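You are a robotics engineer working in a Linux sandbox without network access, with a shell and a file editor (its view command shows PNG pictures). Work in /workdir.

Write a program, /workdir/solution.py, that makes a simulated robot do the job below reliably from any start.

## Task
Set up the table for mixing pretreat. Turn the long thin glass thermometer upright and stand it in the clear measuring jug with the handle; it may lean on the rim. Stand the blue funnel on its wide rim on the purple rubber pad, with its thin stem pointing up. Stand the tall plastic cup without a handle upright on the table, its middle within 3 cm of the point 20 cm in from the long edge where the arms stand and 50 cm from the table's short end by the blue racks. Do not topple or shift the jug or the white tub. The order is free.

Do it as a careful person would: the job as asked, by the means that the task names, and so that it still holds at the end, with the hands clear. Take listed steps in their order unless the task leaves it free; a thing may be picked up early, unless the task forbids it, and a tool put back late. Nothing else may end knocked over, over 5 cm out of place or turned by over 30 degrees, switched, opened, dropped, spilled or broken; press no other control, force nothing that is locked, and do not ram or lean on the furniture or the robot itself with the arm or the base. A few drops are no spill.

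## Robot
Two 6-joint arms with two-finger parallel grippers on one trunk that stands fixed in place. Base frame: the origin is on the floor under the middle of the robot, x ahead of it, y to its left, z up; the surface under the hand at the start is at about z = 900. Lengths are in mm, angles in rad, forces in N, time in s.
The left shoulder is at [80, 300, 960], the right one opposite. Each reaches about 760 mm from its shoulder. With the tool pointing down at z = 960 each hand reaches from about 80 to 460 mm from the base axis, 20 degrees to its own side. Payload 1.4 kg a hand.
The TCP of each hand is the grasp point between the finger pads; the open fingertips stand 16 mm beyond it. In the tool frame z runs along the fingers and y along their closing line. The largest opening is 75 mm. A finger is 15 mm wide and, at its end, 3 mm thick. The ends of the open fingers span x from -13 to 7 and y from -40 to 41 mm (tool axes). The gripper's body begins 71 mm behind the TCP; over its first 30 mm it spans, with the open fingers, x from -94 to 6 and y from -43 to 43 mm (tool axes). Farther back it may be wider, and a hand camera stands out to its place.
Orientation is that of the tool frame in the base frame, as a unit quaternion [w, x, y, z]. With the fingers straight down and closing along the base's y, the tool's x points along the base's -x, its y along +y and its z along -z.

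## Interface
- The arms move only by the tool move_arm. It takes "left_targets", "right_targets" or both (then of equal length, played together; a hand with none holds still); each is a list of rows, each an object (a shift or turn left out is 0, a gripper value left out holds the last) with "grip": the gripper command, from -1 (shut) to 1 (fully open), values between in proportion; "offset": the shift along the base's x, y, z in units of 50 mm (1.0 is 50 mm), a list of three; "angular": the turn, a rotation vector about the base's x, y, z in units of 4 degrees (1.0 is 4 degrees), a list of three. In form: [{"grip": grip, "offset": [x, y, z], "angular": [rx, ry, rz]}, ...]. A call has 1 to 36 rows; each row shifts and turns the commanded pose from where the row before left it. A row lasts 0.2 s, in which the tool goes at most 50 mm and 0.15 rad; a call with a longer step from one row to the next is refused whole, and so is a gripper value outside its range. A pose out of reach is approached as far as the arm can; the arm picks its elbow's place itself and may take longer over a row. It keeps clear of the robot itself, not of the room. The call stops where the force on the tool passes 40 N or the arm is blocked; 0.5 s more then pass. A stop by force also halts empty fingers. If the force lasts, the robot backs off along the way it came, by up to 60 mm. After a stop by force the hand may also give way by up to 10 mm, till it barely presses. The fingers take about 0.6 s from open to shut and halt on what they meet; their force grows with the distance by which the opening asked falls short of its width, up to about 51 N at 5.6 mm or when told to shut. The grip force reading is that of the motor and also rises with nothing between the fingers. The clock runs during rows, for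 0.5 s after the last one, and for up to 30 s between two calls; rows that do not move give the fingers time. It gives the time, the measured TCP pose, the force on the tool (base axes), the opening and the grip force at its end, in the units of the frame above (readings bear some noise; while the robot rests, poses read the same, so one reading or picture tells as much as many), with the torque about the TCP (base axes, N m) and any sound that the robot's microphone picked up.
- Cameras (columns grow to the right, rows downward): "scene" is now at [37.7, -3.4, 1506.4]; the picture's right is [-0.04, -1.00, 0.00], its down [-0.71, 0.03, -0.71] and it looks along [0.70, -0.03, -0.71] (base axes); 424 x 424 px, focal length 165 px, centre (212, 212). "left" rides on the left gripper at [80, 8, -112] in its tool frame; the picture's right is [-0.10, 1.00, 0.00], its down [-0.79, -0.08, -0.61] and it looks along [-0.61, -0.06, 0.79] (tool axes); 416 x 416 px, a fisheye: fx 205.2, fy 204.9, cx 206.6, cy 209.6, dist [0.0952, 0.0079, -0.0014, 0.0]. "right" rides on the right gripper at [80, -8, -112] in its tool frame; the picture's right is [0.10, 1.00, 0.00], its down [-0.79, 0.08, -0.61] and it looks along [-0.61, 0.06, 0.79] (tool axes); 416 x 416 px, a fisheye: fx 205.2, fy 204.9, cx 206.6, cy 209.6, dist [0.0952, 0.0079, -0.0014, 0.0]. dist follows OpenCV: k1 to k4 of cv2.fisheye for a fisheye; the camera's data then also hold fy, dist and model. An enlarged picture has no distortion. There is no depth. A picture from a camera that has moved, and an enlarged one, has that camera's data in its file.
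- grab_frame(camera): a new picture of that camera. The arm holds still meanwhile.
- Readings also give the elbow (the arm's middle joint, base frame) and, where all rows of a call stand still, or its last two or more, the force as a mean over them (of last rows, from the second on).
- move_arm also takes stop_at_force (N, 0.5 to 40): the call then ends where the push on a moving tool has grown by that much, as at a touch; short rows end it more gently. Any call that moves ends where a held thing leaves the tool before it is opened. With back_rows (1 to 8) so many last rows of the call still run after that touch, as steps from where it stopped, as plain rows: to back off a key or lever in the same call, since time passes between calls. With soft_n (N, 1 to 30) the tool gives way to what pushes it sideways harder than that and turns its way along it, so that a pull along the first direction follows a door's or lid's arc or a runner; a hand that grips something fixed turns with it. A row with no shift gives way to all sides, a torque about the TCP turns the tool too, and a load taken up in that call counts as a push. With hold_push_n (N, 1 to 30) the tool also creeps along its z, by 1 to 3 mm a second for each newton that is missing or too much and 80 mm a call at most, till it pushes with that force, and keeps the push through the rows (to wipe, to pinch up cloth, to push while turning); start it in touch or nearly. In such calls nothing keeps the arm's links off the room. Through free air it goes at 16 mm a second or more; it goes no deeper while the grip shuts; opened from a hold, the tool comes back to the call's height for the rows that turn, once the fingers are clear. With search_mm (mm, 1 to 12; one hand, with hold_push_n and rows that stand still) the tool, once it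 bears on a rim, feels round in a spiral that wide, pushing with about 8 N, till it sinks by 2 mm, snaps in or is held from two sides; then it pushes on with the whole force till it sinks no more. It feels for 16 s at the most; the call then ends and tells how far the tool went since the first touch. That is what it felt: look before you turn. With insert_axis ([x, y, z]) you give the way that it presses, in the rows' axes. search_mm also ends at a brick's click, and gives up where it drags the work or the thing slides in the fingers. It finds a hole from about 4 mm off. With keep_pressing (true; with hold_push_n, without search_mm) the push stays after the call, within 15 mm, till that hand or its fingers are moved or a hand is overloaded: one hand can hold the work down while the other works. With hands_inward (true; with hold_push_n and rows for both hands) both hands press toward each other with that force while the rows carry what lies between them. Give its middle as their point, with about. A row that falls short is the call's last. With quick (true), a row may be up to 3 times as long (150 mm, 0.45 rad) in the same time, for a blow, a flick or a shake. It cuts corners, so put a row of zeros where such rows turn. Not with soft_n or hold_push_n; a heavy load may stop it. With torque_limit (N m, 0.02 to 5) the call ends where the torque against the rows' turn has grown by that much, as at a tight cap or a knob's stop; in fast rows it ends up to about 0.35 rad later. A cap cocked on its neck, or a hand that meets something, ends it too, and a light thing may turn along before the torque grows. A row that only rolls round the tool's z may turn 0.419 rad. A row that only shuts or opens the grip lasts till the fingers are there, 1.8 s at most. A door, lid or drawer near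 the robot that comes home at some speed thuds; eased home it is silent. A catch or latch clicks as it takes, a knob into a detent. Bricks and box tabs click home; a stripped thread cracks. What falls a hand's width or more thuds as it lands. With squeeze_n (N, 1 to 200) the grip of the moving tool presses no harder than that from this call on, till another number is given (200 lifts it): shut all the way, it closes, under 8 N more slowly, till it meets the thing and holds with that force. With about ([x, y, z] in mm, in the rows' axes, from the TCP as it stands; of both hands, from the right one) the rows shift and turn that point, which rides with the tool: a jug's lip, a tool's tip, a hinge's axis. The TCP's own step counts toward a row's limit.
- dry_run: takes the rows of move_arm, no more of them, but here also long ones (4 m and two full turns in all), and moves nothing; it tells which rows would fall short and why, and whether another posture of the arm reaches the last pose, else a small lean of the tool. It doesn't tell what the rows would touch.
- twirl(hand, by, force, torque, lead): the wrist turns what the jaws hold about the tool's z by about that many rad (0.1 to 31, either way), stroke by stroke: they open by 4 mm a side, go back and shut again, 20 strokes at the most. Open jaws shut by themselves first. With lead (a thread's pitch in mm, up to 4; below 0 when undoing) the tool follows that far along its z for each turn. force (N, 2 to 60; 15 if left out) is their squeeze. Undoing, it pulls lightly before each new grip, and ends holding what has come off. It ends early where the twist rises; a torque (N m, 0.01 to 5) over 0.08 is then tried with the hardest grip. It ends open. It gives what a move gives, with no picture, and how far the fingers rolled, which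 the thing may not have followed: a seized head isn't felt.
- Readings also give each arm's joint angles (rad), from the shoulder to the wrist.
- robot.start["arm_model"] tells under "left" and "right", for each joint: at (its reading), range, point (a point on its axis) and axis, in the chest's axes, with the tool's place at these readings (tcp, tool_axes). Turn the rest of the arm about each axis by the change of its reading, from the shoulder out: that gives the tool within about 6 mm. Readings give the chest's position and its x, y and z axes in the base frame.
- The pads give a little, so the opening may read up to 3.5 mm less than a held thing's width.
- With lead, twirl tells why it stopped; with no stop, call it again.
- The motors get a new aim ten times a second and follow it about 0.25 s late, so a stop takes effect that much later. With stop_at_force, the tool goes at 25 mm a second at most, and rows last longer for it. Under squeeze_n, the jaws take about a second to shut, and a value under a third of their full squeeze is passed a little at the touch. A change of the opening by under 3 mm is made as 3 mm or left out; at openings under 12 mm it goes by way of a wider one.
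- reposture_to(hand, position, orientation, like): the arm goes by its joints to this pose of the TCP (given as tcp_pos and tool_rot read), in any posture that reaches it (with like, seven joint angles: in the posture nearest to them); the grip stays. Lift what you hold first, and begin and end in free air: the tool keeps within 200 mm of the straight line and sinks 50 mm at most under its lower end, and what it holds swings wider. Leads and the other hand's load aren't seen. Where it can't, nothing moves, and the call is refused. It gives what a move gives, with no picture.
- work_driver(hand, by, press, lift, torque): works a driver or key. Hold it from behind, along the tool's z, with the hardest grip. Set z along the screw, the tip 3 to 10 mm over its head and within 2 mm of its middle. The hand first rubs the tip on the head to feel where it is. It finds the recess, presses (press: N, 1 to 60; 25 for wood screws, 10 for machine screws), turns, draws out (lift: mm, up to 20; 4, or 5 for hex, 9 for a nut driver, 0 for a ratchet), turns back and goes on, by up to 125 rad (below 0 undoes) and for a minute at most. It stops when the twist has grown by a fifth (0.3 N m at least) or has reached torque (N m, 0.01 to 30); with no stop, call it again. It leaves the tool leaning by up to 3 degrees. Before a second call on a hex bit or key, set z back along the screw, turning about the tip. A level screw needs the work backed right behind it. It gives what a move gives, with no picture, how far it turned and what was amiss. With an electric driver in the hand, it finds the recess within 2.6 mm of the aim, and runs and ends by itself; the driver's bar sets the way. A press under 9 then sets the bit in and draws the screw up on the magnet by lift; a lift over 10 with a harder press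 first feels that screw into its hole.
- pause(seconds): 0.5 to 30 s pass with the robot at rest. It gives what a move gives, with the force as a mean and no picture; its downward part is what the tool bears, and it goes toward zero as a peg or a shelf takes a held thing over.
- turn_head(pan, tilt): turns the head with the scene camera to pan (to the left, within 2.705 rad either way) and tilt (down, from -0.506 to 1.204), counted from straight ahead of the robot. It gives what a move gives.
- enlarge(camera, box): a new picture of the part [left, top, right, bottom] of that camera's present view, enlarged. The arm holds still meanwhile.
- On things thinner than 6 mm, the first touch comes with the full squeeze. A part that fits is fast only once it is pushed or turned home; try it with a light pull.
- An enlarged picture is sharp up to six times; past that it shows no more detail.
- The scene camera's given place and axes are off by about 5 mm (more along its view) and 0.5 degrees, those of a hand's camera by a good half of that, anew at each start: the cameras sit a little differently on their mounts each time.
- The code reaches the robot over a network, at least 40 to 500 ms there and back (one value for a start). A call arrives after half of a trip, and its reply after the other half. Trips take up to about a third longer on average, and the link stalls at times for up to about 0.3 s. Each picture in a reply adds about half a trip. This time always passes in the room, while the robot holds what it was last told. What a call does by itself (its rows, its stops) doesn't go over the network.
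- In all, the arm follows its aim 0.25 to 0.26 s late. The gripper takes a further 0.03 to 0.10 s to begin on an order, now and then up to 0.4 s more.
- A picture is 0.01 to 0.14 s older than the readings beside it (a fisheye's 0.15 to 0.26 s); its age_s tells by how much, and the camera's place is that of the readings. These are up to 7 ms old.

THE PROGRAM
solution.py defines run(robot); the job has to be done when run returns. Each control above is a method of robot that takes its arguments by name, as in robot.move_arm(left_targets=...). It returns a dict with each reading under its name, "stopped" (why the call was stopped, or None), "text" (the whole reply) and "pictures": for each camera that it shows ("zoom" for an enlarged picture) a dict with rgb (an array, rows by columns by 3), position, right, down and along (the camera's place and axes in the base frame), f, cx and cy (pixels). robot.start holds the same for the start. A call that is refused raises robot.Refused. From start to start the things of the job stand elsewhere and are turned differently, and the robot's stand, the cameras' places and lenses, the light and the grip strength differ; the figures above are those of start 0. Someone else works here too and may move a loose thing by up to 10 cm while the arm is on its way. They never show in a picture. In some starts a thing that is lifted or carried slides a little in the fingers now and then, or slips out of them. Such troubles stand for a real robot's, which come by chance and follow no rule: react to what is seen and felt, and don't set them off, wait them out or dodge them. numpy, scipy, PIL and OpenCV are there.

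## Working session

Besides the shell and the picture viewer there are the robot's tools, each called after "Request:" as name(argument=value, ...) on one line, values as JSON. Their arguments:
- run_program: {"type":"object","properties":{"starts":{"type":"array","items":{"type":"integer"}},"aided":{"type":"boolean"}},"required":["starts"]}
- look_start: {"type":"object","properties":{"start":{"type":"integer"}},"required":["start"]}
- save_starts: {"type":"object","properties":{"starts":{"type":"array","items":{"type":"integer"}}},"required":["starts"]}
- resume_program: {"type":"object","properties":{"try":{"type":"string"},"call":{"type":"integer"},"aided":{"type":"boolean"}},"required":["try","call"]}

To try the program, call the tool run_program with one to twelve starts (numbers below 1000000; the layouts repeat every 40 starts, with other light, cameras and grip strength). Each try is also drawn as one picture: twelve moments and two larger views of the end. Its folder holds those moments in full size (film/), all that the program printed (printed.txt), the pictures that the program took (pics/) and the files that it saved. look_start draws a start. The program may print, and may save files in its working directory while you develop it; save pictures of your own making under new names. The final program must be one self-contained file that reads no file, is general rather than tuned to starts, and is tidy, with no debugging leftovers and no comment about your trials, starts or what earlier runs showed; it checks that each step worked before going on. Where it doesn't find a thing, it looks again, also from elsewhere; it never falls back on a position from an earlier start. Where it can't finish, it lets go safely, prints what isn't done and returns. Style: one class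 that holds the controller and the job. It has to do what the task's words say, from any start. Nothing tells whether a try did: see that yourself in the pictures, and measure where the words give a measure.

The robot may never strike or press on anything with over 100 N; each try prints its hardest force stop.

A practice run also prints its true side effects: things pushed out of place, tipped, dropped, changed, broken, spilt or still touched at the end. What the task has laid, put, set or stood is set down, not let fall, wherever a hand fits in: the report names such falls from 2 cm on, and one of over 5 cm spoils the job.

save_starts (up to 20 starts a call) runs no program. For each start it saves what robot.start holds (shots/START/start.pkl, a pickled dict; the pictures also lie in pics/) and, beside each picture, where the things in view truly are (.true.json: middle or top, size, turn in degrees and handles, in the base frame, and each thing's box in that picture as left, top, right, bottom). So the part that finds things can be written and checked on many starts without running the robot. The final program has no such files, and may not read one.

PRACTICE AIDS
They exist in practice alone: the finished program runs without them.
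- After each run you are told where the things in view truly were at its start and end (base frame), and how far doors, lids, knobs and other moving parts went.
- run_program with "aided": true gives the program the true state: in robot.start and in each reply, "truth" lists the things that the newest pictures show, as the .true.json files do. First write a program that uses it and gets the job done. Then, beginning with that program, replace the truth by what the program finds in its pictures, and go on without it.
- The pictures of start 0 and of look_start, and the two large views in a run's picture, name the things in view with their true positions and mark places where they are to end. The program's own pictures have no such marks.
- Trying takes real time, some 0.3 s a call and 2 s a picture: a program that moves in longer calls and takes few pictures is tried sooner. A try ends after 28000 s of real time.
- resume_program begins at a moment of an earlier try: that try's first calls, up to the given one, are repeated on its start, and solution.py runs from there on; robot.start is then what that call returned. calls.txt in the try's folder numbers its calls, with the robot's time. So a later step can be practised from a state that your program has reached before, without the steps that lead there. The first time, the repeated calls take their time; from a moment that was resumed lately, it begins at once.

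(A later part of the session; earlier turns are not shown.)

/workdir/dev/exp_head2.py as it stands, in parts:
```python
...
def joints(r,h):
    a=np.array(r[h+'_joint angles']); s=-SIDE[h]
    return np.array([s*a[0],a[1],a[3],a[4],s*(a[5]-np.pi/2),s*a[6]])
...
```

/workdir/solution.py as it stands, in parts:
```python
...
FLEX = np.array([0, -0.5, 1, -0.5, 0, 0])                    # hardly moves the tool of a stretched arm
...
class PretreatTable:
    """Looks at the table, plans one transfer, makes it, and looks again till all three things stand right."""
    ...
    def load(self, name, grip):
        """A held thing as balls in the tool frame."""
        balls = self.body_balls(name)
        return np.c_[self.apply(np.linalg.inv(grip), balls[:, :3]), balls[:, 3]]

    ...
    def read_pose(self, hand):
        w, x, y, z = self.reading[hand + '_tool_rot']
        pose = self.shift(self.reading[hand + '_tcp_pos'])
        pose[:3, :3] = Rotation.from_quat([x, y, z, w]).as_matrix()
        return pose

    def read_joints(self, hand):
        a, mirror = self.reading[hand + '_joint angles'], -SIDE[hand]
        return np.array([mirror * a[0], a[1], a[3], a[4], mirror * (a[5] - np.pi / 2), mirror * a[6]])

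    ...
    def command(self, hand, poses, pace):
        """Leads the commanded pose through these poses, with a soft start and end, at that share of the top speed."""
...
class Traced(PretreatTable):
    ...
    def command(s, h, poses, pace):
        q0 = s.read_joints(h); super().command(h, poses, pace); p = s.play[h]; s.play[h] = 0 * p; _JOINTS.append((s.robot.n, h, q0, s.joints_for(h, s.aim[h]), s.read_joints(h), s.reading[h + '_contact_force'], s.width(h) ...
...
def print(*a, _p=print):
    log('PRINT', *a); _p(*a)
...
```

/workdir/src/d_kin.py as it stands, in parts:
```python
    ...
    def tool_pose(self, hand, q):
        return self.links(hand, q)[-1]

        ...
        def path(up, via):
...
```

View /workdir/runs/048_start4024/film.png

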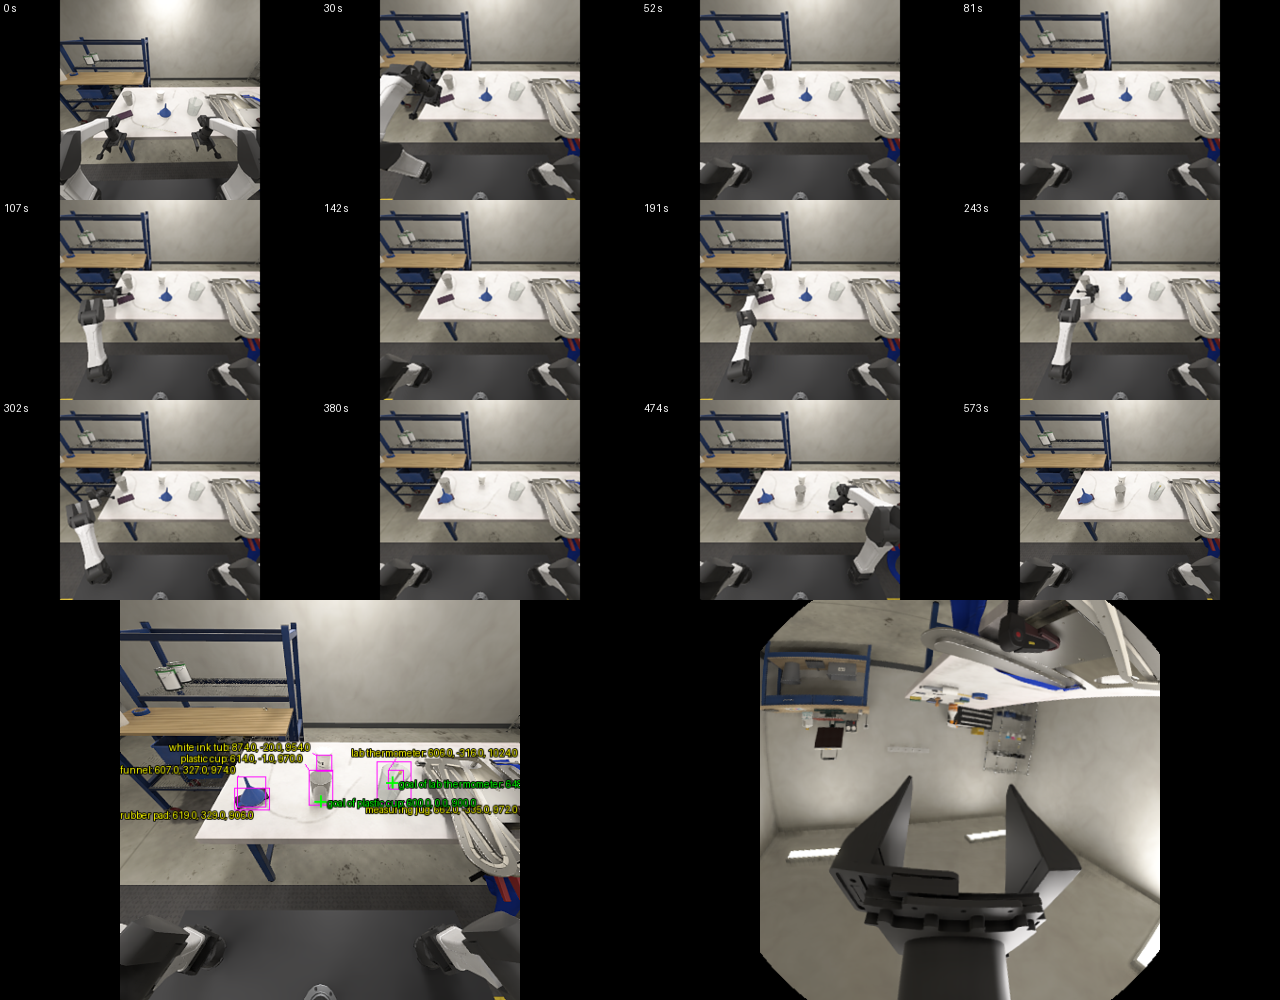

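```bash
cd /workdir && cat src/d_kin.py | sed -n 1,140p; cat > dev/t50.py <<'E'
import pickle, sys, numpy as np
sys.path.insert(0,'.')
import solution as S
np.set_printoptions(precision=1,suppress=True,linewidth=200)
P=S.PretreatTable.__new__(S.PretreatTable)
j=pickle.load(open(sys.argv[1]+'/joints.pkl','rb'))
for n,h,q0,qa,q1,f,w in j:
    if q1[2]<0.8 and not np.isnan(qa).any():
        a,b=P.tool_pose(h,qa),P.tool_pose(h,q1)
        print(n,h,'elbow aim %.3f got %.3f'%(qa[2],q1[2]),'aim',a[:3,3],'got-aim',(b-a)[:3,3],'dq deg',np.degrees(q1-qa),'F',f)
E
python3 dev/t50.py runs/048_start4024
```

```text
    # ------------------------------------------------------------------ poses and kinematics

    @staticmethod
    def turn(axis, angle):
        """Poses (4 x 4) that turn about the x, y or z axis (0, 1 or 2)."""
        pose = np.tile(np.eye(4), (*np.shape(angle), 1, 1))
        i, j = (axis + 1) % 3, (axis + 2) % 3
        pose[..., i, i] = pose[..., j, j] = np.cos(angle)
        pose[..., j, i] = np.sin(angle)
        pose[..., i, j] = -pose[..., j, i]
        return pose

    @staticmethod
    def shift(offset):
        """Poses (4 x 4) that only shift."""
        pose = np.tile(np.eye(4), (*np.shape(offset)[:-1], 1, 1))
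        pose[..., :3, 3] = offset
        return pose

    @staticmethod
    def apply(pose, points):
        return points @ np.swapaxes(pose[..., :3, :3], -1, -2) + pose[..., None, :3, 3]

    @staticmethod
    def mount(hand):
        """Where the arm's first axis meets the height of its shoulder."""
        return np.array([60.0, 300.0 * SIDE[hand], 960.0])

    @staticmethod
    def home(hand):
        return HOME * [SIDE[hand], 1, 1, 1, 1, 1]

    def bearing(self, hand, points):
        offset = points - self.mount(hand)
        return np.arctan2(offset[..., 1], offset[..., 0])

    def remoteness(self, point):
        """How far the point is from the first axis of the nearer arm, and which arm that is."""
        return min((np.hypot(*(point - self.mount(hand))[:2]), hand) for hand in SIDE)

    def links(self, hand, q):
        """The poses of elbow, forearm's end, wrist centre and tool for these joint angles."""
        shoulder = self.shift(self.mount(hand)) @ self.turn(2, q[..., 0]) @ self.shift([20, 0, 0])
        elbow = shoulder @ self.turn(1, q[..., 1]) @ self.shift([0, 0, 264])
        forearm = elbow @ self.turn(1, q[..., 2]) @ self.shift([-60, 0, 245])
        wrist = forearm @ self.turn(1, q[..., 3]) @ self.shift([0, 0, 74])
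        tool = wrist @ self.turn(0, q[..., 4]) @ self.turn(2, q[..., 5]) @ self.shift(WRIST_TO_TCP)
        return elbow, forearm, wrist, tool

    def tool_pose(self, hand, q):
        return self.links(hand, q)[-1]

    def joints_for(self, hand, pose):
        """Joint angles that give these tool poses; NaN where there are none."""
        wrist = pose[..., :3, 3] - pose[..., :3, :3] @ WRIST_TO_TCP
        base = self.bearing(hand, wrist)
        local = self.turn(2, -base) @ pose
        pitch = (np.arctan2(local[..., 0, 2], local[..., 2, 2]) + np.pi / 4) % (2 * np.pi) - np.pi / 4
        wrist = wrist - self.mount(hand)
        out = np.hypot(wrist[..., 0], wrist[..., 1]) - 20 - 74 * np.sin(pitch)
        up = wrist[..., 2] - 74 * np.cos(pitch)
        forearm = np.hypot(60, 245)
        bend = np.arccos(np.clip((out ** 2 + up ** 2 - 264 ** 2 - forearm ** 2) / (2 * 264 * forearm), -1, 1))
        shoulder = np.arctan2(out, up) - np.arctan2(forearm * np.sin(bend), 264 + forearm * np.cos(bend))
        elbow = bend + np.arctan2(60, 245)
        q = np.stack([base, shoulder, elbow, pitch - shoulder - elbow, -np.arcsin(np.clip(local[..., 1, 2], -1, 1)),
                      np.arctan2(local[..., 1, 0], local[..., 1, 1])], -1)
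        readings = q - self.play[hand]
        allowed = ((readings >= JOINT_LOW) & (readings <= JOINT_HIGH)).all(-1) & (bend > 0)
        return np.where(allowed[..., None], q, np.nan)

    @staticmethod
    def strain(q):
        """A cost for each joint that rises as it comes near a limit."""
        return 3 * np.maximum(1 - np.minimum(q - JOINT_LOW, JOINT_HIGH - q) / JOINT_RESERVE, 0) ** 1.5

    def drawn_back(self, hand, pose, up, back):
        """The pose raised, and drawn back toward the arm's own axis."""
        return self.shift(up * UP - back * self.heading(self.bearing(hand, pose[..., :3, 3]))) @ pose

    # ------------------------------------------------------------------ keeping clear

    def cylinders_of(self, name, place):
        """A thing as upright cylinders (x, y, radius, top)."""
        if name == 'pad':
            return np.array([(*(place[0] + k * place[1])[:2], 54, place[0][2]) for k in (-42, 0, 42)])
        if self.stands(name, place):
            return np.array([(*place[0][:2], 115 + 35 * np.hypot(*place[1][:2]), TABLE_Z + ROD_LENGTH + 5)])
        if name == 'rod':
            return np.array([(*(place[0] + k * place[1])[:2], 14, TABLE_Z + 13) for k in np.linspace(8, 292, 11)])
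        if name == 'jug' and self.handle is not None:
            return np.array([(*(place + k * way)[:2], radius, place[2] + 147)
                             for k, radius in JUG_PARTS for way in self.handle])
        return np.array([(*place[:2], radius, place[2] + top) for radius, top in ENVELOPE[name]])

    def obstacles(self, scene, *skip):
        """The trunk, the press and a scene's things as cylinders; what doesn't show counts where it last was."""
        press = self.on_table(0, WORK_LENGTH + 9000)
        places = {**self.last_seen, **scene}
        things = [self.cylinders_of(name, place) for name, place in places.items() if name not in skip]
        return np.vstack([(0, 0, 70, 1600), (*press[:2], 9000, PRESS_TOP), *things])

    @staticmethod
    def body_balls(name):
        """A thing of the job as balls (x, y, z, radius) in its own frame."""
        if name == 'rod':
            return np.array([(x, 0, 0, 6) for x in np.linspace(5, ROD_LENGTH - 5, 15)])
        around = np.linspace(0, 2 * np.pi, 10, endpoint=False)
        rings = {'cup': [(28, 8, 8), (20, 60, 22), (24, 118, 25)], 'funnel': [(68, 8, 8), (30, 20, 18)]}[name]
        return np.array([(r * np.cos(a), r * np.sin(a), z, size) for r, z, size in rings for a in around])

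    @staticmethod
    def gaps(centres, radii, cylinders):
        """The least distance of each set of balls from the cylinders; below zero where they overlap."""
        beside = np.hypot(centres[..., :1] - cylinders[:, 0], centres[..., 1:2] - cylinders[:, 1]) - cylinders[:, 2]
        above = centres[..., 2:] - cylinders[:, 3]
        distance = np.hypot(np.maximum(beside, 0), np.maximum(above, 0)) + np.minimum(np.maximum(beside, above), 0)
        return (distance.min(-1) - radii).min(-1)

    def clearance(self, hand, q, cylinders, opening, load=None):
        """The least gap that arm, hand and load (balls in the tool frame) leave to the things and the table."""
        elbow, forearm, wrist, tool = self.links(hand, q)
        fingers = FINGER_BALLS + [0, opening / 2, 0, 0]
        balls = np.vstack([fingers, fingers * [1, -1, 1, 1], HAND_BALLS] + ([] if load is None else [load]))
        arm = [elbow + (forearm - elbow) * k for k in (0, 0.25, 0.5, 0.75, 1)] + [(forearm + wrist) / 2]
        centres = np.concatenate([self.apply(tool, balls[:, :3]), np.stack(arm, -3)[..., :3, 3]], -2)
        radii = np.append(balls[:, 3], [ARM_RADIUS] * len(arm))
        over_table = centres[..., 2] - radii - TABLE_Z + 5
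        over_table[..., [0, 1, len(fingers), len(fingers) + 1]] += 30
        over_table[..., 2 * len(fingers) + len(HAND_BALLS):len(balls)] += 15
        return np.minimum(self.gaps(centres, radii, cylinders), over_table.min(-1))

    def clearest(self, hand, paths, cylinders, opening, load=None):
        """The first of these paths (arrays of joint angles) that keeps well clear, else the best clear one, or None."""
        best, best_gap = None, -8.0
        for path in paths:
            if not np.isnan(path).any():
                gaps = self.clearance(hand, path, cylinders, opening, load)
                moves = np.diff(self.tool_pose(hand, path)[:, :3, 3], axis=0)
                travel = np.append(0, np.linalg.norm(moves, axis=1).cumsum())
50 left elbow aim 0.499 got 0.503 aim [813.  451.3 995.6] got-aim [-1.2  1.5 13.6] dq deg [ 0.2 -0.9  0.2 -0.9  0.2  0.1] F [-15.2, -2.9, 1.9]
51 left elbow aim 0.499 got 0.525 aim [813.5 449.9 986.1] got-aim [-1.8  2.9 -5.2] dq deg [ 0.3 -0.4  1.5 -0.4  0.4  0.2] F [-8.7, -1.7, -2.9]
52 left elbow aim 0.499 got 0.490 aim [ 812.6  448.1 1019.7] got-aim [  0.4   2.1 -15.9] dq deg [ 0.2  1.3 -0.5  0.9  0.4  0.2] F [10.9, 3.6, -1.7]
53 left elbow aim 0.549 got 0.538 aim [ 813.7  440.2 1004. ] got-aim [  0.2   2.2 -15.3] dq deg [ 0.3  1.5 -0.6  0.4  0.7  0.2] F [10.3, 2.6, -1.2]
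66 left elbow aim 0.431 got 0.482 aim [820.9 394.6 995.7] got-aim [-2.2  0.2 12.8] dq deg [ 0.1 -2.1  2.9 -2.5  0.3  0.1] F [-15.5, -4.0, 0.5]
67 left elbow aim 0.431 got 0.450 aim [821.3 394.3 987.2] got-aim [-2.8  1.8 44.9] dq deg [ 0.2 -2.7  1.1 -4.6  0.  -0.5] F [-5.2, -1.1, 1.9]
79 left elbow aim 0.428 got 0.452 aim [824.  396.  996.4] got-aim [-2.2  2.3 16.1] dq deg [ 0.4 -1.6  1.4 -1.8  0.8  0.2] F [-15.1, -2.3, 0.5]
80 left elbow aim 0.428 got 0.459 aim [825.1 393.7 984.4] got-aim [-2.1  5.4 25.1] dq deg [ 0.5 -1.9  1.8 -3.7  0.1 -0.4] F [-2.3, 1.0, 0.3]
92 left elbow aim 0.482 got 0.489 aim [819.4 394.3 996.3] got-aim [-1.1  0.4 13.3] dq deg [ 0.1 -1.   0.4 -0.9  0.3  0.2] F [-14.1, -2.2, 1.2]
93 left elbow aim 0.482 got 0.536 aim [819.9 394.  987.1] got-aim [-1.9  1.2 -8.1] dq deg [ 0.1 -1.1  3.1 -1.  -0.   0.2] F [1.6, 0.3, -1.4]
94 left elbow aim 0.482 got 0.485 aim [ 817.3  392.5 1033.7] got-aim [-0.6  1.3  2. ] dq deg [ 0.1 -0.3  0.2  0.2  0.   0.1] F [-17.6, -4.2, 1.7]
95 left elbow aim 0.561 got 0.560 aim [818.9 383.1 994.8] got-aim [-0.6  2.5  0.1] dq deg [ 0.3  0.  -0.1  0.   0.4 -0. ] F [-6.2, -0.7, 0.3]
109 left elbow aim 0.487 got 0.492 aim [816.3 226.5 987. ] got-aim [-1.1 -0.6 19.9] dq deg [-0.1 -1.3  0.3 -1.4 -0.2  0.2] F [-10.9, 1.6, 0.2]
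110 left elbow aim 0.487 got 0.466 aim [816.6 226.9 971.2] got-aim [ 0.1 -1.4 15.9] dq deg [-0.2 -0.3 -1.2 -0.5 -0.4 -0.1] F [-13.7, 3.0, 1.4]
111 left elbow aim 0.487 got 0.508 aim [816.7 227.4 987.8] got-aim [ -0.9  -1.5 -27.4] dq deg [-0.1  1.1  1.2  0.8 -0.1 -0.3] F [-25.2, 4.5, -1.2]
112 left elbow aim 0.584 got 0.578 aim [814.6 237.7 995.2] got-aim [ -0.2  -3.4 -10.2] dq deg [-0.3  0.8 -0.3  0.7 -0.3 -0.1] F [-5.7, 0.9, 0.3]
125 left elbow aim 0.612 got 0.654 aim [799.9 296.7 985.9] got-aim [-2.7 -1.3  5.3] dq deg [-0.2 -1.5  2.4 -1.6 -0.3 -0.1] F [-17.4, 2.5, 0.4]
126 left elbow aim 0.723 got 0.714 aim [795.1 307.5 993.6] got-aim [  0.1  -0.9 -13.1] dq deg [-0.2  1.2 -0.5  0.7 -0.6 -0.2] F [8.0, -1.4, -0.7]
139 left elbow aim 0.549 got 0.550 aim [778.3 435.1 992. ] got-aim [-1.2  1.5 13.6] dq deg [ 0.2 -0.9  0.1 -0.8  0.2  0.1] F [-15.4, -5.5, 0.4]
140 left elbow aim 0.549 got 0.548 aim [779.  433.8 982.1] got-aim [-1.1  2.4  5.8] dq deg [ 0.3 -0.5 -0.   0.1  0.3  0.2] F [8.8, 2.5, -0.8]
141 left elbow aim 0.549 got 0.552 aim [ 778.7  432.8 1002.1] got-aim [-1.1  3.3 -7.4] dq deg [0.3 0.4 0.2 0.4 0.3 0.1] F [-9.0, -3.9, -1.4]
142 left elbow aim 0.702 got 0.684 aim [774.1 423.7 999.5] got-aim [ 0.5  2.3 -8.4] dq deg [ 0.2  1.1 -1.   0.8  0.3  0. ] F [13.7, 4.7, -1.2]
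205 right elbow aim 0.438 got 0.473 aim [463.4   4.3 990.2] got-aim [ 0.5 -0.8  6.9] dq deg [-0.  -1.8  2.  -1.4  0.3  0.4] F [1.2, 0.9, 2.2]
```

```bash
cd /workdir && cat > dev/t51.py <<'E'
import pickle, sys, glob, numpy as np
sys.path.insert(0,'.')
import solution as S
np.set_printoptions(precision=1,suppress=True,linewidth=200)
P=S.PretreatTable.__new__(S.PretreatTable)
rows=[]
for d in sorted(glob.glob('runs/04[4-8]_*')+glob.glob('runs/03[6-9]_*')+glob.glob('runs/041_*')):
    try: j=pickle.load(open(d+'/joints.pkl','rb'))
    except Exception: continue
    last={}
    for n,h,q0,qa,q1,f,w in j:
        if not np.isnan(qa).any():
            a,b=P.tool_pose(h,qa),P.tool_pose(h,q1)
            if h in last:
                step=np.linalg.norm((a-last[h])[:3,3])
                rows.append((qa[2],step,(b-a)[2,3],np.hypot(*f[:2]),abs(qa[5]),qa[1],w,d,n))
            last[h]=a
R=np.array([r[:7] for r in rows])
for lo,hi in [(0.39,0.45),(0.45,0.5),(0.5,0.55),(0.55,0.6),(0.6,0.7),(0.7,0.9),(0.9,1.3),(1.3,3)]:
    for name,m in (('small',R[:,1]<25),('large',R[:,1]>=25)):
        for nm,mm in (('rolled',(R[:,4]>1.2)&(R[:,4]<1.9)&(R[:,6]<2)),('other',~((R[:,4]>1.2)&(R[:,4]<1.9)&(R[:,6]<2)))):
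            s=R[m&mm&(R[:,0]>=lo)&(R[:,0]<hi)]
            if len(s): print(lo,hi,name,nm,len(s),'dz pct',np.percentile(s[:,2],[0,10,50,90,100]),'F',np.percentile(s[:,3],[50,90,100]))
print()
for r in rows:
    if abs(r[2])>22 and r[0]<1: print(r[7],r[8],'elbow %.2f step %.0f dz %.0f F %.0f roll %.2f sh %.2f w %.0f'%r[:7])
E
python3 dev/t51.py; grep -l "passed its limit" runs/*/printed.txt | tail -30
```

```text
0.39 0.45 small rolled 28 dz pct [-3.5  2.6  8.1 14.9 44.9] F [ 5.7 12.1 16.9]
0.39 0.45 small other 2 dz pct [3.7 3.9 5.  6.1 6.4] F [ 5.9  9.5 10.4]
0.39 0.45 large rolled 30 dz pct [-15.4   1.3   8.2  12.9  16.1] F [11.1 15.8 16.2]
0.39 0.45 large other 2 dz pct [6.9 7.  7.  7.1 7.1] F [2.3 2.9 3. ]
0.45 0.5 small rolled 40 dz pct [-27.4 -14.    3.6  10.9  15.9] F [ 7.5 14.3 25.6]
0.45 0.5 small other 5 dz pct [-0.3  0.5  5.1  7.   7.7] F [5.5 7.1 7.2]
0.45 0.5 large rolled 30 dz pct [-15.9 -13.9   7.2  12.5  19.9] F [11.2 16.9 18.1]
0.45 0.5 large other 11 dz pct [-8.5  1.3  3.6  9.4 12. ] F [ 5.3 12.3 13.3]
0.5 0.55 small rolled 20 dz pct [-16.  -15.9 -12.9   6.3  14.6] F [ 7.6 11.1 16.1]
0.5 0.55 small other 7 dz pct [-12.6  -8.9   0.6   2.6   4.4] F [ 5.5 10.4 12.1]
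0.5 0.55 large rolled 7 dz pct [-16.4 -16.    2.4  10.5  13.6] F [10.4 16.1 16.4]
0.5 0.55 large other 8 dz pct [-20.7 -17.1   4.1   6.2   7. ] F [ 5.4  9.5 10.8]
0.55 0.6 small rolled 12 dz pct [-16.4 -16.1 -12.   10.2  11.4] F [ 8.6 13.4 15.2]
0.55 0.6 small other 32 dz pct [-13.4  -7.4   3.2   9.3  11. ] F [ 8.  14.8 15.9]
0.55 0.6 large rolled 5 dz pct [-15.2 -14.8   0.1   8.6   9.7] F [ 9.5 13.7 14.7]
0.55 0.6 large other 22 dz pct [-14.7  -8.1   4.9   7.6  10.4] F [ 9.3 13.  14.3]
0.6 0.7 small rolled 16 dz pct [-15.3 -14.2 -10.1  10.3  11.2] F [ 9.2 15.5 18.1]
0.6 0.7 small other 106 dz pct [-22.  -15.1  -0.7   9.5  16.5] F [ 7.7 12.4 17.5]
0.6 0.7 large rolled 6 dz pct [5.3 6.3 7.5 8.4 8.6] F [17.  17.7 17.8]
0.6 0.7 large other 76 dz pct [-22.2 -16.8   3.3   8.1  11.1] F [ 6.9 13.  16.6]
0.7 0.9 small rolled 7 dz pct [-17.6 -17.1 -14.6 -11.2  -8.4] F [11.1 16.  18.3]
0.7 0.9 small other 274 dz pct [-23.9 -14.4  -0.3   8.2  22.7] F [ 7.  13.2 16.8]
0.7 0.9 large rolled 5 dz pct [-15.3 -15.  -13.2 -13.1 -13.1] F [ 8.8 15.  17.3]
0.7 0.9 large other 208 dz pct [-18.1 -14.1   2.9   8.   10.8] F [ 4.8 12.5 17.9]
0.9 1.3 small rolled 2 dz pct [-6.9 -5.4  0.5  6.4  7.9] F [5.7 8.5 9.3]
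0.9 1.3 small other 446 dz pct [-22.3  -9.4   1.1  10.9  26. ] F [ 5.4  9.6 14.1]
0.9 1.3 large rolled 50 dz pct [-14.9 -14.2 -12.9 -10.8   8.2] F [ 8.6 13.3 15.2]
0.9 1.3 large other 820 dz pct [-19.2  -8.6  -0.    5.1  24.8] F [ 2.3  7.7 14.5]
1.3 3 small rolled 18 dz pct [-2.1  1.5  3.   5.5 10.2] F [6.  8.2 9.9]
1.3 3 small other 856 dz pct [-18.5  -6.6   1.3  13.1  26.8] F [1.7 4.9 9.6]
1.3 3 large rolled 241 dz pct [-12.9 -11.1   2.1   8.7  10.1] F [ 5.9  9.5 12.5]
1.3 3 large other 439 dz pct [-16.8  -9.1  -0.4   5.7  10.9] F [ 2.5  6.4 11.1]

runs/039_start86 37 elbow 0.68 step 13 dz -22 F 3 roll 0.00 sh 0.99 w 14
runs/039_start99 66 elbow 0.66 step 51 dz -22 F 2 roll 0.02 sh 0.97 w 16
runs/047_start2026 67 elbow 0.89 step 13 dz -22 F 5 roll 0.05 sh 0.87 w 15
runs/047_start2030 123 elbow 0.77 step 10 dz 23 F 3 roll 1.83 sh 0.97 w 36
runs/047_start2042 61 elbow 0.45 step 21 dz -25 F 3 roll 1.66 sh 1.41 w 0
runs/048_start4023 238 elbow 0.92 step 13 dz -22 F 1 roll 0.03 sh 0.90 w 15
runs/048_start4024 67 elbow 0.43 step 9 dz 45 F 5 roll 1.56 sh 1.40 w 0
runs/048_start4024 80 elbow 0.43 step 12 dz 25 F 3 roll 1.57 sh 1.41 w 0
runs/048_start4024 111 elbow 0.49 step 17 dz -27 F 26 roll 1.51 sh 1.37 w 0
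runs/048_start4028 73 elbow 0.76 step 15 dz -24 F 4 roll 0.06 sh 0.96 w 15
runs/028_start23/printed.txt
runs/033_start64/printed.txt
runs/048_start4024/printed.txt
```

```bash
cd /workdir && cat dev/build.sh; python3 - <<'E'
import pickle, numpy as np
j=pickle.load(open('runs/048_start4024/joints.pkl','rb'))
d={n:qa for n,h,q0,qa,q1,f,w in j}
open('dev/exp_stretch.py','w').write('''

def run(robot):
    np.set_printoptions(precision=3, suppress=True, linewidth=200)
    s = PretreatTable(robot); h = 'left'
    a64, a66 = np.array(%r), np.array(%r)
    s.aim[h] = s.tool_pose(h, a64)
    def show(tag):
        print(tag, s.read_joints(h), (s.read_pose(h) - s.aim[h])[:3, 3].round(1), s.reading[h + '_contact_force'], s.reading['stopped'])
    def hold(n):
        for k in range(n):
            s.reading = robot.pause(seconds=0.5); show('   hold')
    for elbow in (0.6, 0.53, 0.48, 0.431):
        q = a66 + FLEX * (elbow - a66[2]); q[1] -= 0.05; q[0] += 0.03
        try:
            s.command(h, [s.tool_pose(h, q)], 0.25); show('slide %%.2f' %% elbow); hold(2)
            for dz in (-10, 10, -10, 10):
                q[1] -= dz / 750
                s.command(h, [s.tool_pose(h, q)], 0.25); show(' nudge %%d' %% dz); hold(1)
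            for dy in (-11, 11):
                q[0] += dy / 750
                s.command(h, [s.tool_pose(h, q)], 0.1); show(' side %%d' %% dy)
        except s.mishaps as t:
            print(t); show('stop')
        s.command(h, [s.tool_pose(h, a64)], 0.25)
''' % (d[64].tolist(), d[66].tolist()))
E
cp solution.py dev/traced_048.py; sh dev/build.sh dev/exp_stretch.py; tail -30 solution.py | head -8
```

```text
cd /workdir; cat src/a_head.py src/b_optics.py src/c_find.py src/d_kin.py src/e_plan.py src/f_move.py src/g_look.py src/h_job.py > dev/job.py; cat dev/job.py "$@" > solution.py; python3 -m py_compile solution.py
        print('Not done: ' + '; '.join(undone) if undone else 'The table is set.')


def run(robot):
    PretreatTable(robot).run()


def run(robot):
```

Request:
resume_program(try="048_start4024", call=65)

```text
start 4024: the program ran to its end; ended at 224 s after 56 calls; force stops 1, the hardest at 40 N; side effects: none; picture: runs/049_start4024/film.png
truly, at the start (base frame, mm): lab thermometer middle [463.0, 9.0, 905.0], turned 77.0 degrees; measuring jug middle [662.0, -335.0, 972.0], turned -20.0 degrees; funnel middle [645.0, -52.0, 962.0], turned 96.0 degrees; rubber pad middle [619.0, 329.0, 906.0], turned -60.0 degrees; plastic cup middle [797.0, 325.0, 970.0], turned -170.0 degrees; white table far end top [780.0, -20.0, 900.0], turned 0.0 degrees; white ink tub middle [874.0, -20.0, 954.0], turned -131.0 degrees; sleeve hoop middle [527.0, -604.0, 989.0], turned -16.0 degrees; sleeve hoop middle [543.0, -610.0, 974.0], turned 0.0 degrees
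truly, at the end (base frame, mm): lab thermometer middle [463.0, 9.0, 905.0], turned 77.0 degrees; measuring jug middle [662.0, -335.0, 972.0], turned -20.0 degrees; funnel middle [645.0, -52.0, 962.0], turned 96.0 degrees; rubber pad middle [619.0, 329.0, 906.0], turned -60.0 degrees; plastic cup middle [806.0, 338.0, 970.0], turned -152.0 degrees; white table far end top [780.0, -20.0, 900.0], turned 0.0 degrees; white ink tub middle [874.0, -20.0, 954.0], turned -131.0 degrees; lid middle [874.0, -20.0, 1006.0], turned -131.0 degrees
515 -0.272  0.159 -1.562] [-1.4  0.8 -2.7] [-13.0, -2.9, -1.3] None
   hold [ 0.246  1.307  0.506 -0.272  0.159 -1.562] [-1.4  0.9  1.7] [-10.3, -2.3, 0.2] None
 nudge -10 [ 0.246  1.319  0.492 -0.271  0.159 -1.564] [-1.4  0.9  8.3] [-7.9, -2.5, 0.7] None
   hold [ 0.246  1.319  0.492 -0.271  0.159 -1.564] [-1.4  0.8  8.4] [-8.6, -2.1, 1.1] None
 nudge 10 [ 0.246  1.312  0.501 -0.264  0.161 -1.564] [-0.9  0.9 -2.2] [-20.7, -6.0, -1.1] None
   hold [ 0.246  1.323  0.48  -0.253  0.159 -1.564] [-0.2  1.1 -1.8] [-0.7, -0.6, 1.3] None
 nudge -10 [ 0.246  1.321  0.504 -0.262  0.159 -1.564] [-1.3  0.9 -0. ] [-33.9, -7.9, 0.2] None
   hold [ 0.246  1.33   0.517 -0.258  0.159 -1.564] [ -0.7   0.6 -13.8] [-31.5, -7.3, -1.9] None
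 nudge 10 [ 0.246  1.335  0.487 -0.246  0.159 -1.564] [  0.3   1.  -15.3] [-3.9, -0.7, -1.2] None
   hold [ 0.246  1.335  0.483 -0.244  0.159 -1.564] [  0.4   1.  -14.8] [1.0, 0.1, -1.3] None
 side -11 [ 0.234  1.319  0.499 -0.253  0.157 -1.564] [-0.6  2.7 -8.8] [-2.5, -0.6, -1.2] None
 side 11 [ 0.241  1.314  0.496 -0.271  0.156 -1.564] [-0.3 -2.2  1.8] [-9.3, -2.8, -0.1] None
slide 0.43 [ 0.248  1.3    0.471 -0.269  0.161 -1.564] [-4.   0.8 23. ] [-9.6, -2.2, 0.1] None
   hold [ 0.246  1.318  0.459 -0.253  0.161 -1.564] [-2.5  0.4 11.7] [-13.5, -3.4, 0.6] None
   hold [ 0.246  1.346  0.506 -0.234  0.161 -1.564] [ -0.5   1.1 -35.5] [14.8, 4.8, -1.9] stopped (left hand): the force on the tool passed its limit at 40 N (the readings are from after the stop); the commanded pose is now the measured one
 nudge -10 [ 0.248  1.342  0.52  -0.248  0.161 -1.562] [ -2.    1.1 -26.7] [8.9, 2.0, -0.1] None
   hold [ 0.248  1.342  0.52  -0.248  0.161 -1.562] [ -2.    1.1 -26.6] [9.5, 2.5, -1.3] None
 nudge 10 [ 0.248  1.323  0.525 -0.248  0.161 -1.562] [ -2.    1.1 -24.5] [-10.5, -2.2, 0.5] None
   hold [ 0.248  1.323  0.52  -0.248  0.161 -1.562] [ -1.8   0.9 -22.1] [-5.6, -1.7, -0.4] None
 nudge -10 [ 0.246  1.326  0.517 -0.25   0.159 -1.562] [ -2.4   0.3 -12.4] [-13.4, -3.4, 1.1] None
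   hold [ 0.246  1.325  0.517 -0.25   0.159 -1.562] [ -2.5   0.6 -12.1] [-7.9, -1.7, 0.6] None
 nudge 10 [ 0.248  1.33   0.515 -0.246  0.161 -1.564] [ -1.4   1.2 -25.6] [-0.3, -0.1, 0.3] None
   hold [ 0.246  1.33   0.517 -0.246  0.161 -1.562] [ -1.4   0.9 -25.3] [5.6, 2.5, -1.6] None
 side -11 [ 0.234  1.326  0.517 -0.243  0.159 -1.564] [ -1.9   2.5 -23.4] [2.4, 0.8, -0.7] None
 side 11 [ 0.241  1.323  0.506 -0.244  0.157 -1.562] [ -1.1  -2.5 -16.3] [2.0, 1.5, -0.9] None
```

```bash
cd /workdir && head -32 runs/049_start4024/printed.txt | cut -c1-130
```

```text
slide 0.60 [ 0.246  1.23   0.644 -0.353  0.159 -1.562] [-3.3 -0.2 10.6] [-18.2, -4.1, -0.4] None
   hold [ 0.246  1.23   0.635 -0.346  0.159 -1.562] [-3.2  0.1 13.1] [-14.7, -3.1, 0.3] None
   hold [ 0.246  1.23   0.634 -0.346  0.159 -1.562] [-3.1 -0.  13.1] [-15.8, -3.7, -0.1] None
 nudge -10 [ 0.246  1.258  0.613 -0.337  0.161 -1.562] [-1.6  0.2 10.1] [4.2, 0.5, 1.8] None
   hold [ 0.246  1.258  0.614 -0.337  0.161 -1.562] [-1.6  0.2 10. ] [2.6, 1.0, 0.9] None
 nudge 10 [ 0.248  1.25   0.609 -0.326  0.161 -1.562] [-1.7  1.9  5.6] [1.0, 0.3, -0.3] None
   hold [ 0.246  1.251  0.609 -0.326  0.161 -1.562] [-1.3  0.9  5.1] [-5.2, -1.4, 0.1] None
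 nudge -10 [ 0.248  1.257  0.611 -0.33   0.161 -1.564] [-1.8  1.  10.5] [-9.1, -2.4, 2.4] None
   hold [ 0.246  1.257  0.613 -0.332  0.161 -1.564] [-1.9  0.2 10.6] [-4.2, -0.9, 2.0] None
 nudge 10 [ 0.248  1.251  0.614 -0.323  0.161 -1.562] [-1.5  1.2  2. ] [-17.0, -4.6, 0.1] None
   hold [ 0.246  1.251  0.611 -0.323  0.161 -1.562] [-1.3  0.5  4.3] [-9.1, -2.8, 0.5] None
 side -11 [ 0.23   1.257  0.614 -0.326  0.156 -1.564] [-0.5  1.2 -1.1] [-0.1, -0.1, -0.2] None
 side 11 [ 0.241  1.255  0.609 -0.33   0.157 -1.562] [-0.2 -2.8  3.7] [-6.7, -1.6, 0.7] None
slide 0.53 [ 0.246  1.257  0.583 -0.321  0.159 -1.562] [-3.7  0.  13.2] [-17.8, -4.2, -0.3] None
   hold [ 0.246  1.274  0.564 -0.304  0.159 -1.562] [-2.3  0.9  5.8] [-13.1, -3.9, -0.2] None
   hold [ 0.246  1.274  0.564 -0.304  0.159 -1.562] [-2.2  0.9  6. ] [-12.2, -3.3, 0.4] None
 nudge -10 [ 0.246  1.286  0.56  -0.304  0.159 -1.562] [-2.   0.1  7.3] [-14.7, -2.3, 0.6] None
   hold [ 0.246  1.286  0.56  -0.304  0.159 -1.562] [-2.1  0.2  7.7] [-6.5, -0.9, 0.4] None
 nudge 10 [ 0.246  1.288  0.552 -0.295  0.159 -1.562] [-1.   0.2 -0.2] [-4.4, -0.6, -1.4] None
   hold [ 0.246  1.285  0.559 -0.298  0.159 -1.562] [-1.2  0.3 -0.6] [-3.8, -1.1, -0.4] None
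 nudge -10 [ 0.246  1.29   0.546 -0.297  0.159 -1.562] [-1.8 -0.1 10.4] [-5.5, -1.7, 0.0] None
   hold [ 0.246  1.29   0.546 -0.297  0.159 -1.562] [-1.7 -0.2 10.3] [-6.0, -0.1, 1.6] None
 nudge 10 [ 0.246  1.293  0.546 -0.29   0.159 -1.562] [-0.6  0.8 -3. ] [1.9, 0.5, -0.8] None
   hold [ 0.246  1.293  0.546 -0.29   0.159 -1.562] [-0.6  0.8 -2.9] [2.0, 0.3, -0.3] None
 side -11 [ 0.232  1.297  0.559 -0.298  0.157 -1.564] [-0.5  2.3 -9.4] [4.7, 0.9, -0.3] None
 side 11 [ 0.241  1.283  0.55  -0.295  0.157 -1.562] [-0.7 -2.6  3.5] [-16.9, -4.6, -0.1] None
slide 0.48 [ 0.248  1.29   0.511 -0.284  0.166 -1.562] [-3.1  0.4 14.6] [-16.7, -3.8, 1.1] None
   hold [ 0.246  1.307  0.515 -0.272  0.159 -1.562] [-1.4  0.8 -2.7] [-13.0, -2.9, -1.3] None
   hold [ 0.246  1.307  0.506 -0.272  0.159 -1.562] [-1.4  0.9  1.7] [-10.3, -2.3, 0.2] None
 nudge -10 [ 0.246  1.319  0.492 -0.271  0.159 -1.564] [-1.4  0.9  8.3] [-7.9, -2.5, 0.7] None
   hold [ 0.246  1.319  0.492 -0.271  0.159 -1.564] [-1.4  0.8  8.4] [-8.6, -2.1, 1.1] None
 nudge 10 [ 0.246  1.312  0.501 -0.264  0.161 -1.564] [-0.9  0.9 -2.2] [-20.7, -6.0, -1.1] None
```

```bash
cd /workdir && cat dev/t42.py; echo ------; cat dev/t43.py; echo -----; cat dev/t38.py | head -40; grep -n "JOINT_LOW\|JOINT_RESERVE" src/*.py
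```

```text
exec(open('dev/t35.py').read().split("for s in map")[0])
import job as M
PretreatTable.choose=M.PretreatTable.choose
from multiprocessing import Pool
def one(a):
    s,seed=a
    J=make(s); o=[]; names=('cup','funnel','rod'); rng=np.random.default_rng(seed*100+s)
    if seed:
        for _ in range(50):
            p=J.scene['cup']+rng.uniform(50,100)*J.heading(rng.uniform(0,2*np.pi))
            if J.room_for('cup',p,J.scene)>25 and J.remoteness(p)[0]>760: J.scene['cup']=p; break
        else: return None
    if all(J.remoteness(J.scene[n])[0]<J.sweep_limit[n]-12 for n in M.FAR): return None
    J.sweep_limit={k:v-12 for k,v in J.sweep_limit.items()}
    o.append('D%d/%d E%d'%(J.remoteness(J.scene['cup'])[0],J.remoteness(J.scene['funnel'])[0],J.edge_gap(J.scene['cup'])))
    for k in range(14):
        if all(J.remoteness(J.scene[n])[0]<=M.FAR[n]+10 for n in M.FAR): break
        if sw:=J.next_sweep([n for n in names if n in M.FAR]):
            n=sw['name']; best=None
            import itertools
            for slant,overlap in itertools.product(np.radians(np.arange(-9,20,3)),range(14,46,2)):
                poses,place=J.sweep_poses(n,sw['hand'],sw['side'],slant,overlap)
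                if np.allclose(poses,sw['poses']): J.scene[n]=place; break
            o.append('sw-%s E%d'%(n[0],J.edge_gap(J.scene[n]))); continue
        m=J.choose(names)
        if m is None: o.append('STUCK'); break
        if 'raked' in m:
            n=m['raked']; _,(r,)=J.rate_rakes(n,m['hand'],m['grip'][None]); J.scene[n]=r[2]; o.append('RAKE-%s%s E%d'%(n[0],m['hand'][0],J.edge_gap(r[2]))); continue
        n=m['name']; dest=J.destination(n,J.scene); final=dest is not None and np.allclose(np.hstack(dest),np.hstack(m['place']))
        o.append(n[0]+('' if final else '*')); J.scene[n]=m['place']
        if final: names=tuple(x for x in names if x!=n)
    return '%d/%d '%(s,seed)+' | '.join(o)
if __name__=='__main__':
    with Pool(2) as p:
        for r in p.imap(one,[(s,seed) for seed in map(int,sys.argv[1:]) for s in range(40)]):
            if r: print(r,flush=True)
------
exec(open('dev/t42.py').read().split("def one")[0])
import itertools
def one(s):
    J=make(s); o=[]; names=('cup','funnel','rod')
    for k in range(24):
        if not names: break
        if sw:=J.next_sweep([n for n in names if n in M.FAR]):
            n=sw['name']
            for slant,overlap in itertools.product(np.radians(np.arange(-9,20,3)),range(14,46,2)):
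                poses,place=J.sweep_poses(n,sw['hand'],sw['side'],slant,overlap)
                if np.allclose(poses,sw['poses']): J.scene[n]=place; break
            o.append('sw'); continue
        m=J.choose(names)
        if m is None: o.append('STUCK'); break
        if 'raked' in m:
            n=m['raked']; _,(r,)=J.rate_rakes(n,m['hand'],m['grip'][None]); J.scene[n]=r[2]; o.append('RAKE'); continue
        n=m['name']; dest=J.destination(n,J.scene); final=dest is not None and np.allclose(np.hstack(dest),np.hstack(m['place']))
        t=n[0]+('' if final else '*')
        if n!='rod':
            p=J.carry_path(m,J.scene); F=(J.tool_pose(m['hand'],p)@np.linalg.inv(m['grip']))[:,:3,3]
            t+=' H%d E%d L%d t%d'%(F[:,2].max()-900,J.edge_gap(F).min(),np.linalg.norm(np.diff(F,axis=0),axis=1).sum(),np.degrees(np.arcsin(-m['grip'][2,2])))
        o.append(t); J.scene[n]=m['place']
        if final: names=tuple(x for x in names if x!=n)
    return '%d '%s+' | '.join(o)
if __name__=='__main__':
    with Pool(2) as p:
        for r in p.imap(one,list(map(int,sys.argv[1:])) or range(40)): print(r,flush=True)
-----
exec(open('dev/t35.py').read().split("for s in map")[0])
PretreatTable.low_path_=PretreatTable.low_path
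def quick(self,hand,a,b,cyl,load):
    if np.isnan([a,b]).any(): return None
    p=self.free_path(hand,a,b,cyl,10,load)
    return p if p is not None else self.low_path_(hand,a,b,cyl,load)
PretreatTable.low_path=quick
seed=int(sys.argv[1]); rng=np.random.default_rng(seed); n=0
while n<int(sys.argv[2]):
    s=int(rng.integers(40)); J=make(s); J.scene['cup']=J.on_table(200,500); J.scene['funnel']=J.scene['pad'][0]
    jug=J.scene['jug']; mid=jug+rng.uniform(0,1)*(np.array([J.corner[0]+110,0,900])-jug)+np.append(rng.normal(size=2)*80,5); way=J.heading(rng.uniform(0,2*np.pi))
    P=mid+np.linspace(-150,150,30)[:,None]*way; d=lambda c:np.hypot(*(P-c)[:,:2].T).min()
    if J.edge_gap(mid)<15 or d(jug)<57 or d(J.scene['cup'])<42 or d(J.scene['tub'])<38 or min(J.pad_gap(J.scene['pad'],p) for p in P)<6: continue
    n+=1; J.scene['rod']=(mid-150*way,way); t0=time.time(); o=[]
    names=('rod',)
    for k in range(5):
        m=(J.choose if hasattr(J,'choose') else J.next_transfer)(names)
        if m is None: o.append('STUCK'); break
        o.append('%s%s c%.0f'%(m['name'][0],m['hand'][0],m['cost'])); J.scene[m['name']]=m['place']
        if J.stands(m['name'],m['place']): break
        if m['name']!='rod': names=tuple(set(names)|{m['name']})
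    print(s,'x%.0f'%J.corner[0],mid[:2].round(),'yaw %.0f'%np.degrees(np.arctan2(way[1],way[0])),'jug %.0f cup %.0f'%(d(jug),d(J.on_table(200,500))),' '.join(o),'%.0fs'%(time.time()-t0),flush=True)
src/a_head.py:39:JOINT_LOW = np.array([-2.0, -1.51, 0.42, -1.51, -1.51, -2.035])
src/a_head.py:41:JOINT_RESERVE = np.array([0.1, 0.1, 0.25, 0.16, 0.16, 0.2])  # that a plan should leave to the limits
src/d_kin.py:69:        allowed = ((readings >= JOINT_LOW) & (readings <= JOINT_HIGH)).all(-1) & (bend > 0)
src/d_kin.py:75:        return 3 * np.maximum(1 - np.minimum(q - JOINT_LOW, JOINT_HIGH - q) / JOINT_RESERVE, 0) ** 1.5
src/d_kin.py:198:        low, high = JOINT_LOW + self.play[hand], JOINT_HIGH + self.play[hand]
src/f_move.py:63:            aims.append(np.clip(q - self.play[hand] + lead, JOINT_LOW - 0.02, JOINT_HIGH + 0.02))
src/f_move.py:95:            aims = np.clip(self.read_joints(hand) + lead, JOINT_LOW - 0.02, JOINT_HIGH + 0.02)
```

```bash
cd /workdir && nproc && head -30 dev/t35.py && (time python3 dev/t43.py > dev/t43_before.txt) 2>&1 | grep real
```

```text
2
import sys; sys.argv=[sys.argv[0]]+sys.argv[1:]
exec(open('dev/t13.py').read().split("if __name__")[0])
def stats(J,h,p,load,cyl):
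    if p is None: return 'None'
    T=J.tool_pose(h,p); off,tw=J.steps(T) if hasattr(J,'steps') else (np.diff(T[:,:3,3],axis=0),Rotation.from_matrix(T[1:,:3,:3]@np.swapaxes(T[:-1,:3,:3],1,2)).as_rotvec())
    w=np.maximum(np.linalg.norm(off,axis=1)/50,np.linalg.norm(tw,axis=1)/.15)
    mid=J.apply(T,load[:,:3]).mean(-2); H=mid[1:,2]-900; E=J.edge_gap(mid)[1:]; g=J.clearance(h,p,cyl,10,load)
    return 'res %.2f '%np.minimum(p-JOINT_LOW,JOINT_HIGH-p).min()+'rows %4.1f meanH %3.0f maxH %3.0f minE %4.0f over %.1f gap %3.0f/%3.0f/%3.0f'%(w.sum(),H@w/w.sum(),H.max(),E.min(),w@(E<30+H/4),g[0],g[3:-3].min(),g[-1])
for s in map(int,sys.argv[1:]):
    J=make(s); names=('cup','funnel','rod')
    for k in range(7):
        m=J.next_transfer(names)
        if m is None: print(s,'stuck'); break
        n,h=m['name'],m['hand']; G=m['grip']; dest=J.destination(n,J.scene); final=dest is not None and np.allclose(np.hstack(dest),np.hstack(m['place'])); jug=final and n=='rod'
        if n=='rod':
            A=J.key_poses(n,h,m['from'],G,False); B=J.key_poses(n,h,m['to'],G,jug); load=J.load(n,G); cyl=J.obstacles(J.scene,n)
            a,b=J.joints_for(h,A[2]),J.joints_for(h,B[2])
            p=J.free_path(h,a,b,cyl,10,load) if jug else J.level_path(h,A[2],B[2],cyl,load)
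            t0=time.time(); p2=J.low_path(h,a,b,cyl,load)
            print(s,'jug ' if jug else 'stop',stats(J,h,p,load,cyl),' || ',stats(J,h,p2,load,cyl),'%.1fs'%(time.time()-t0),flush=True)
            if jug: break
        J.scene[n]=m['place']
        if final: names=tuple(x for x in names if x!=n)
real	7m32.949s
```

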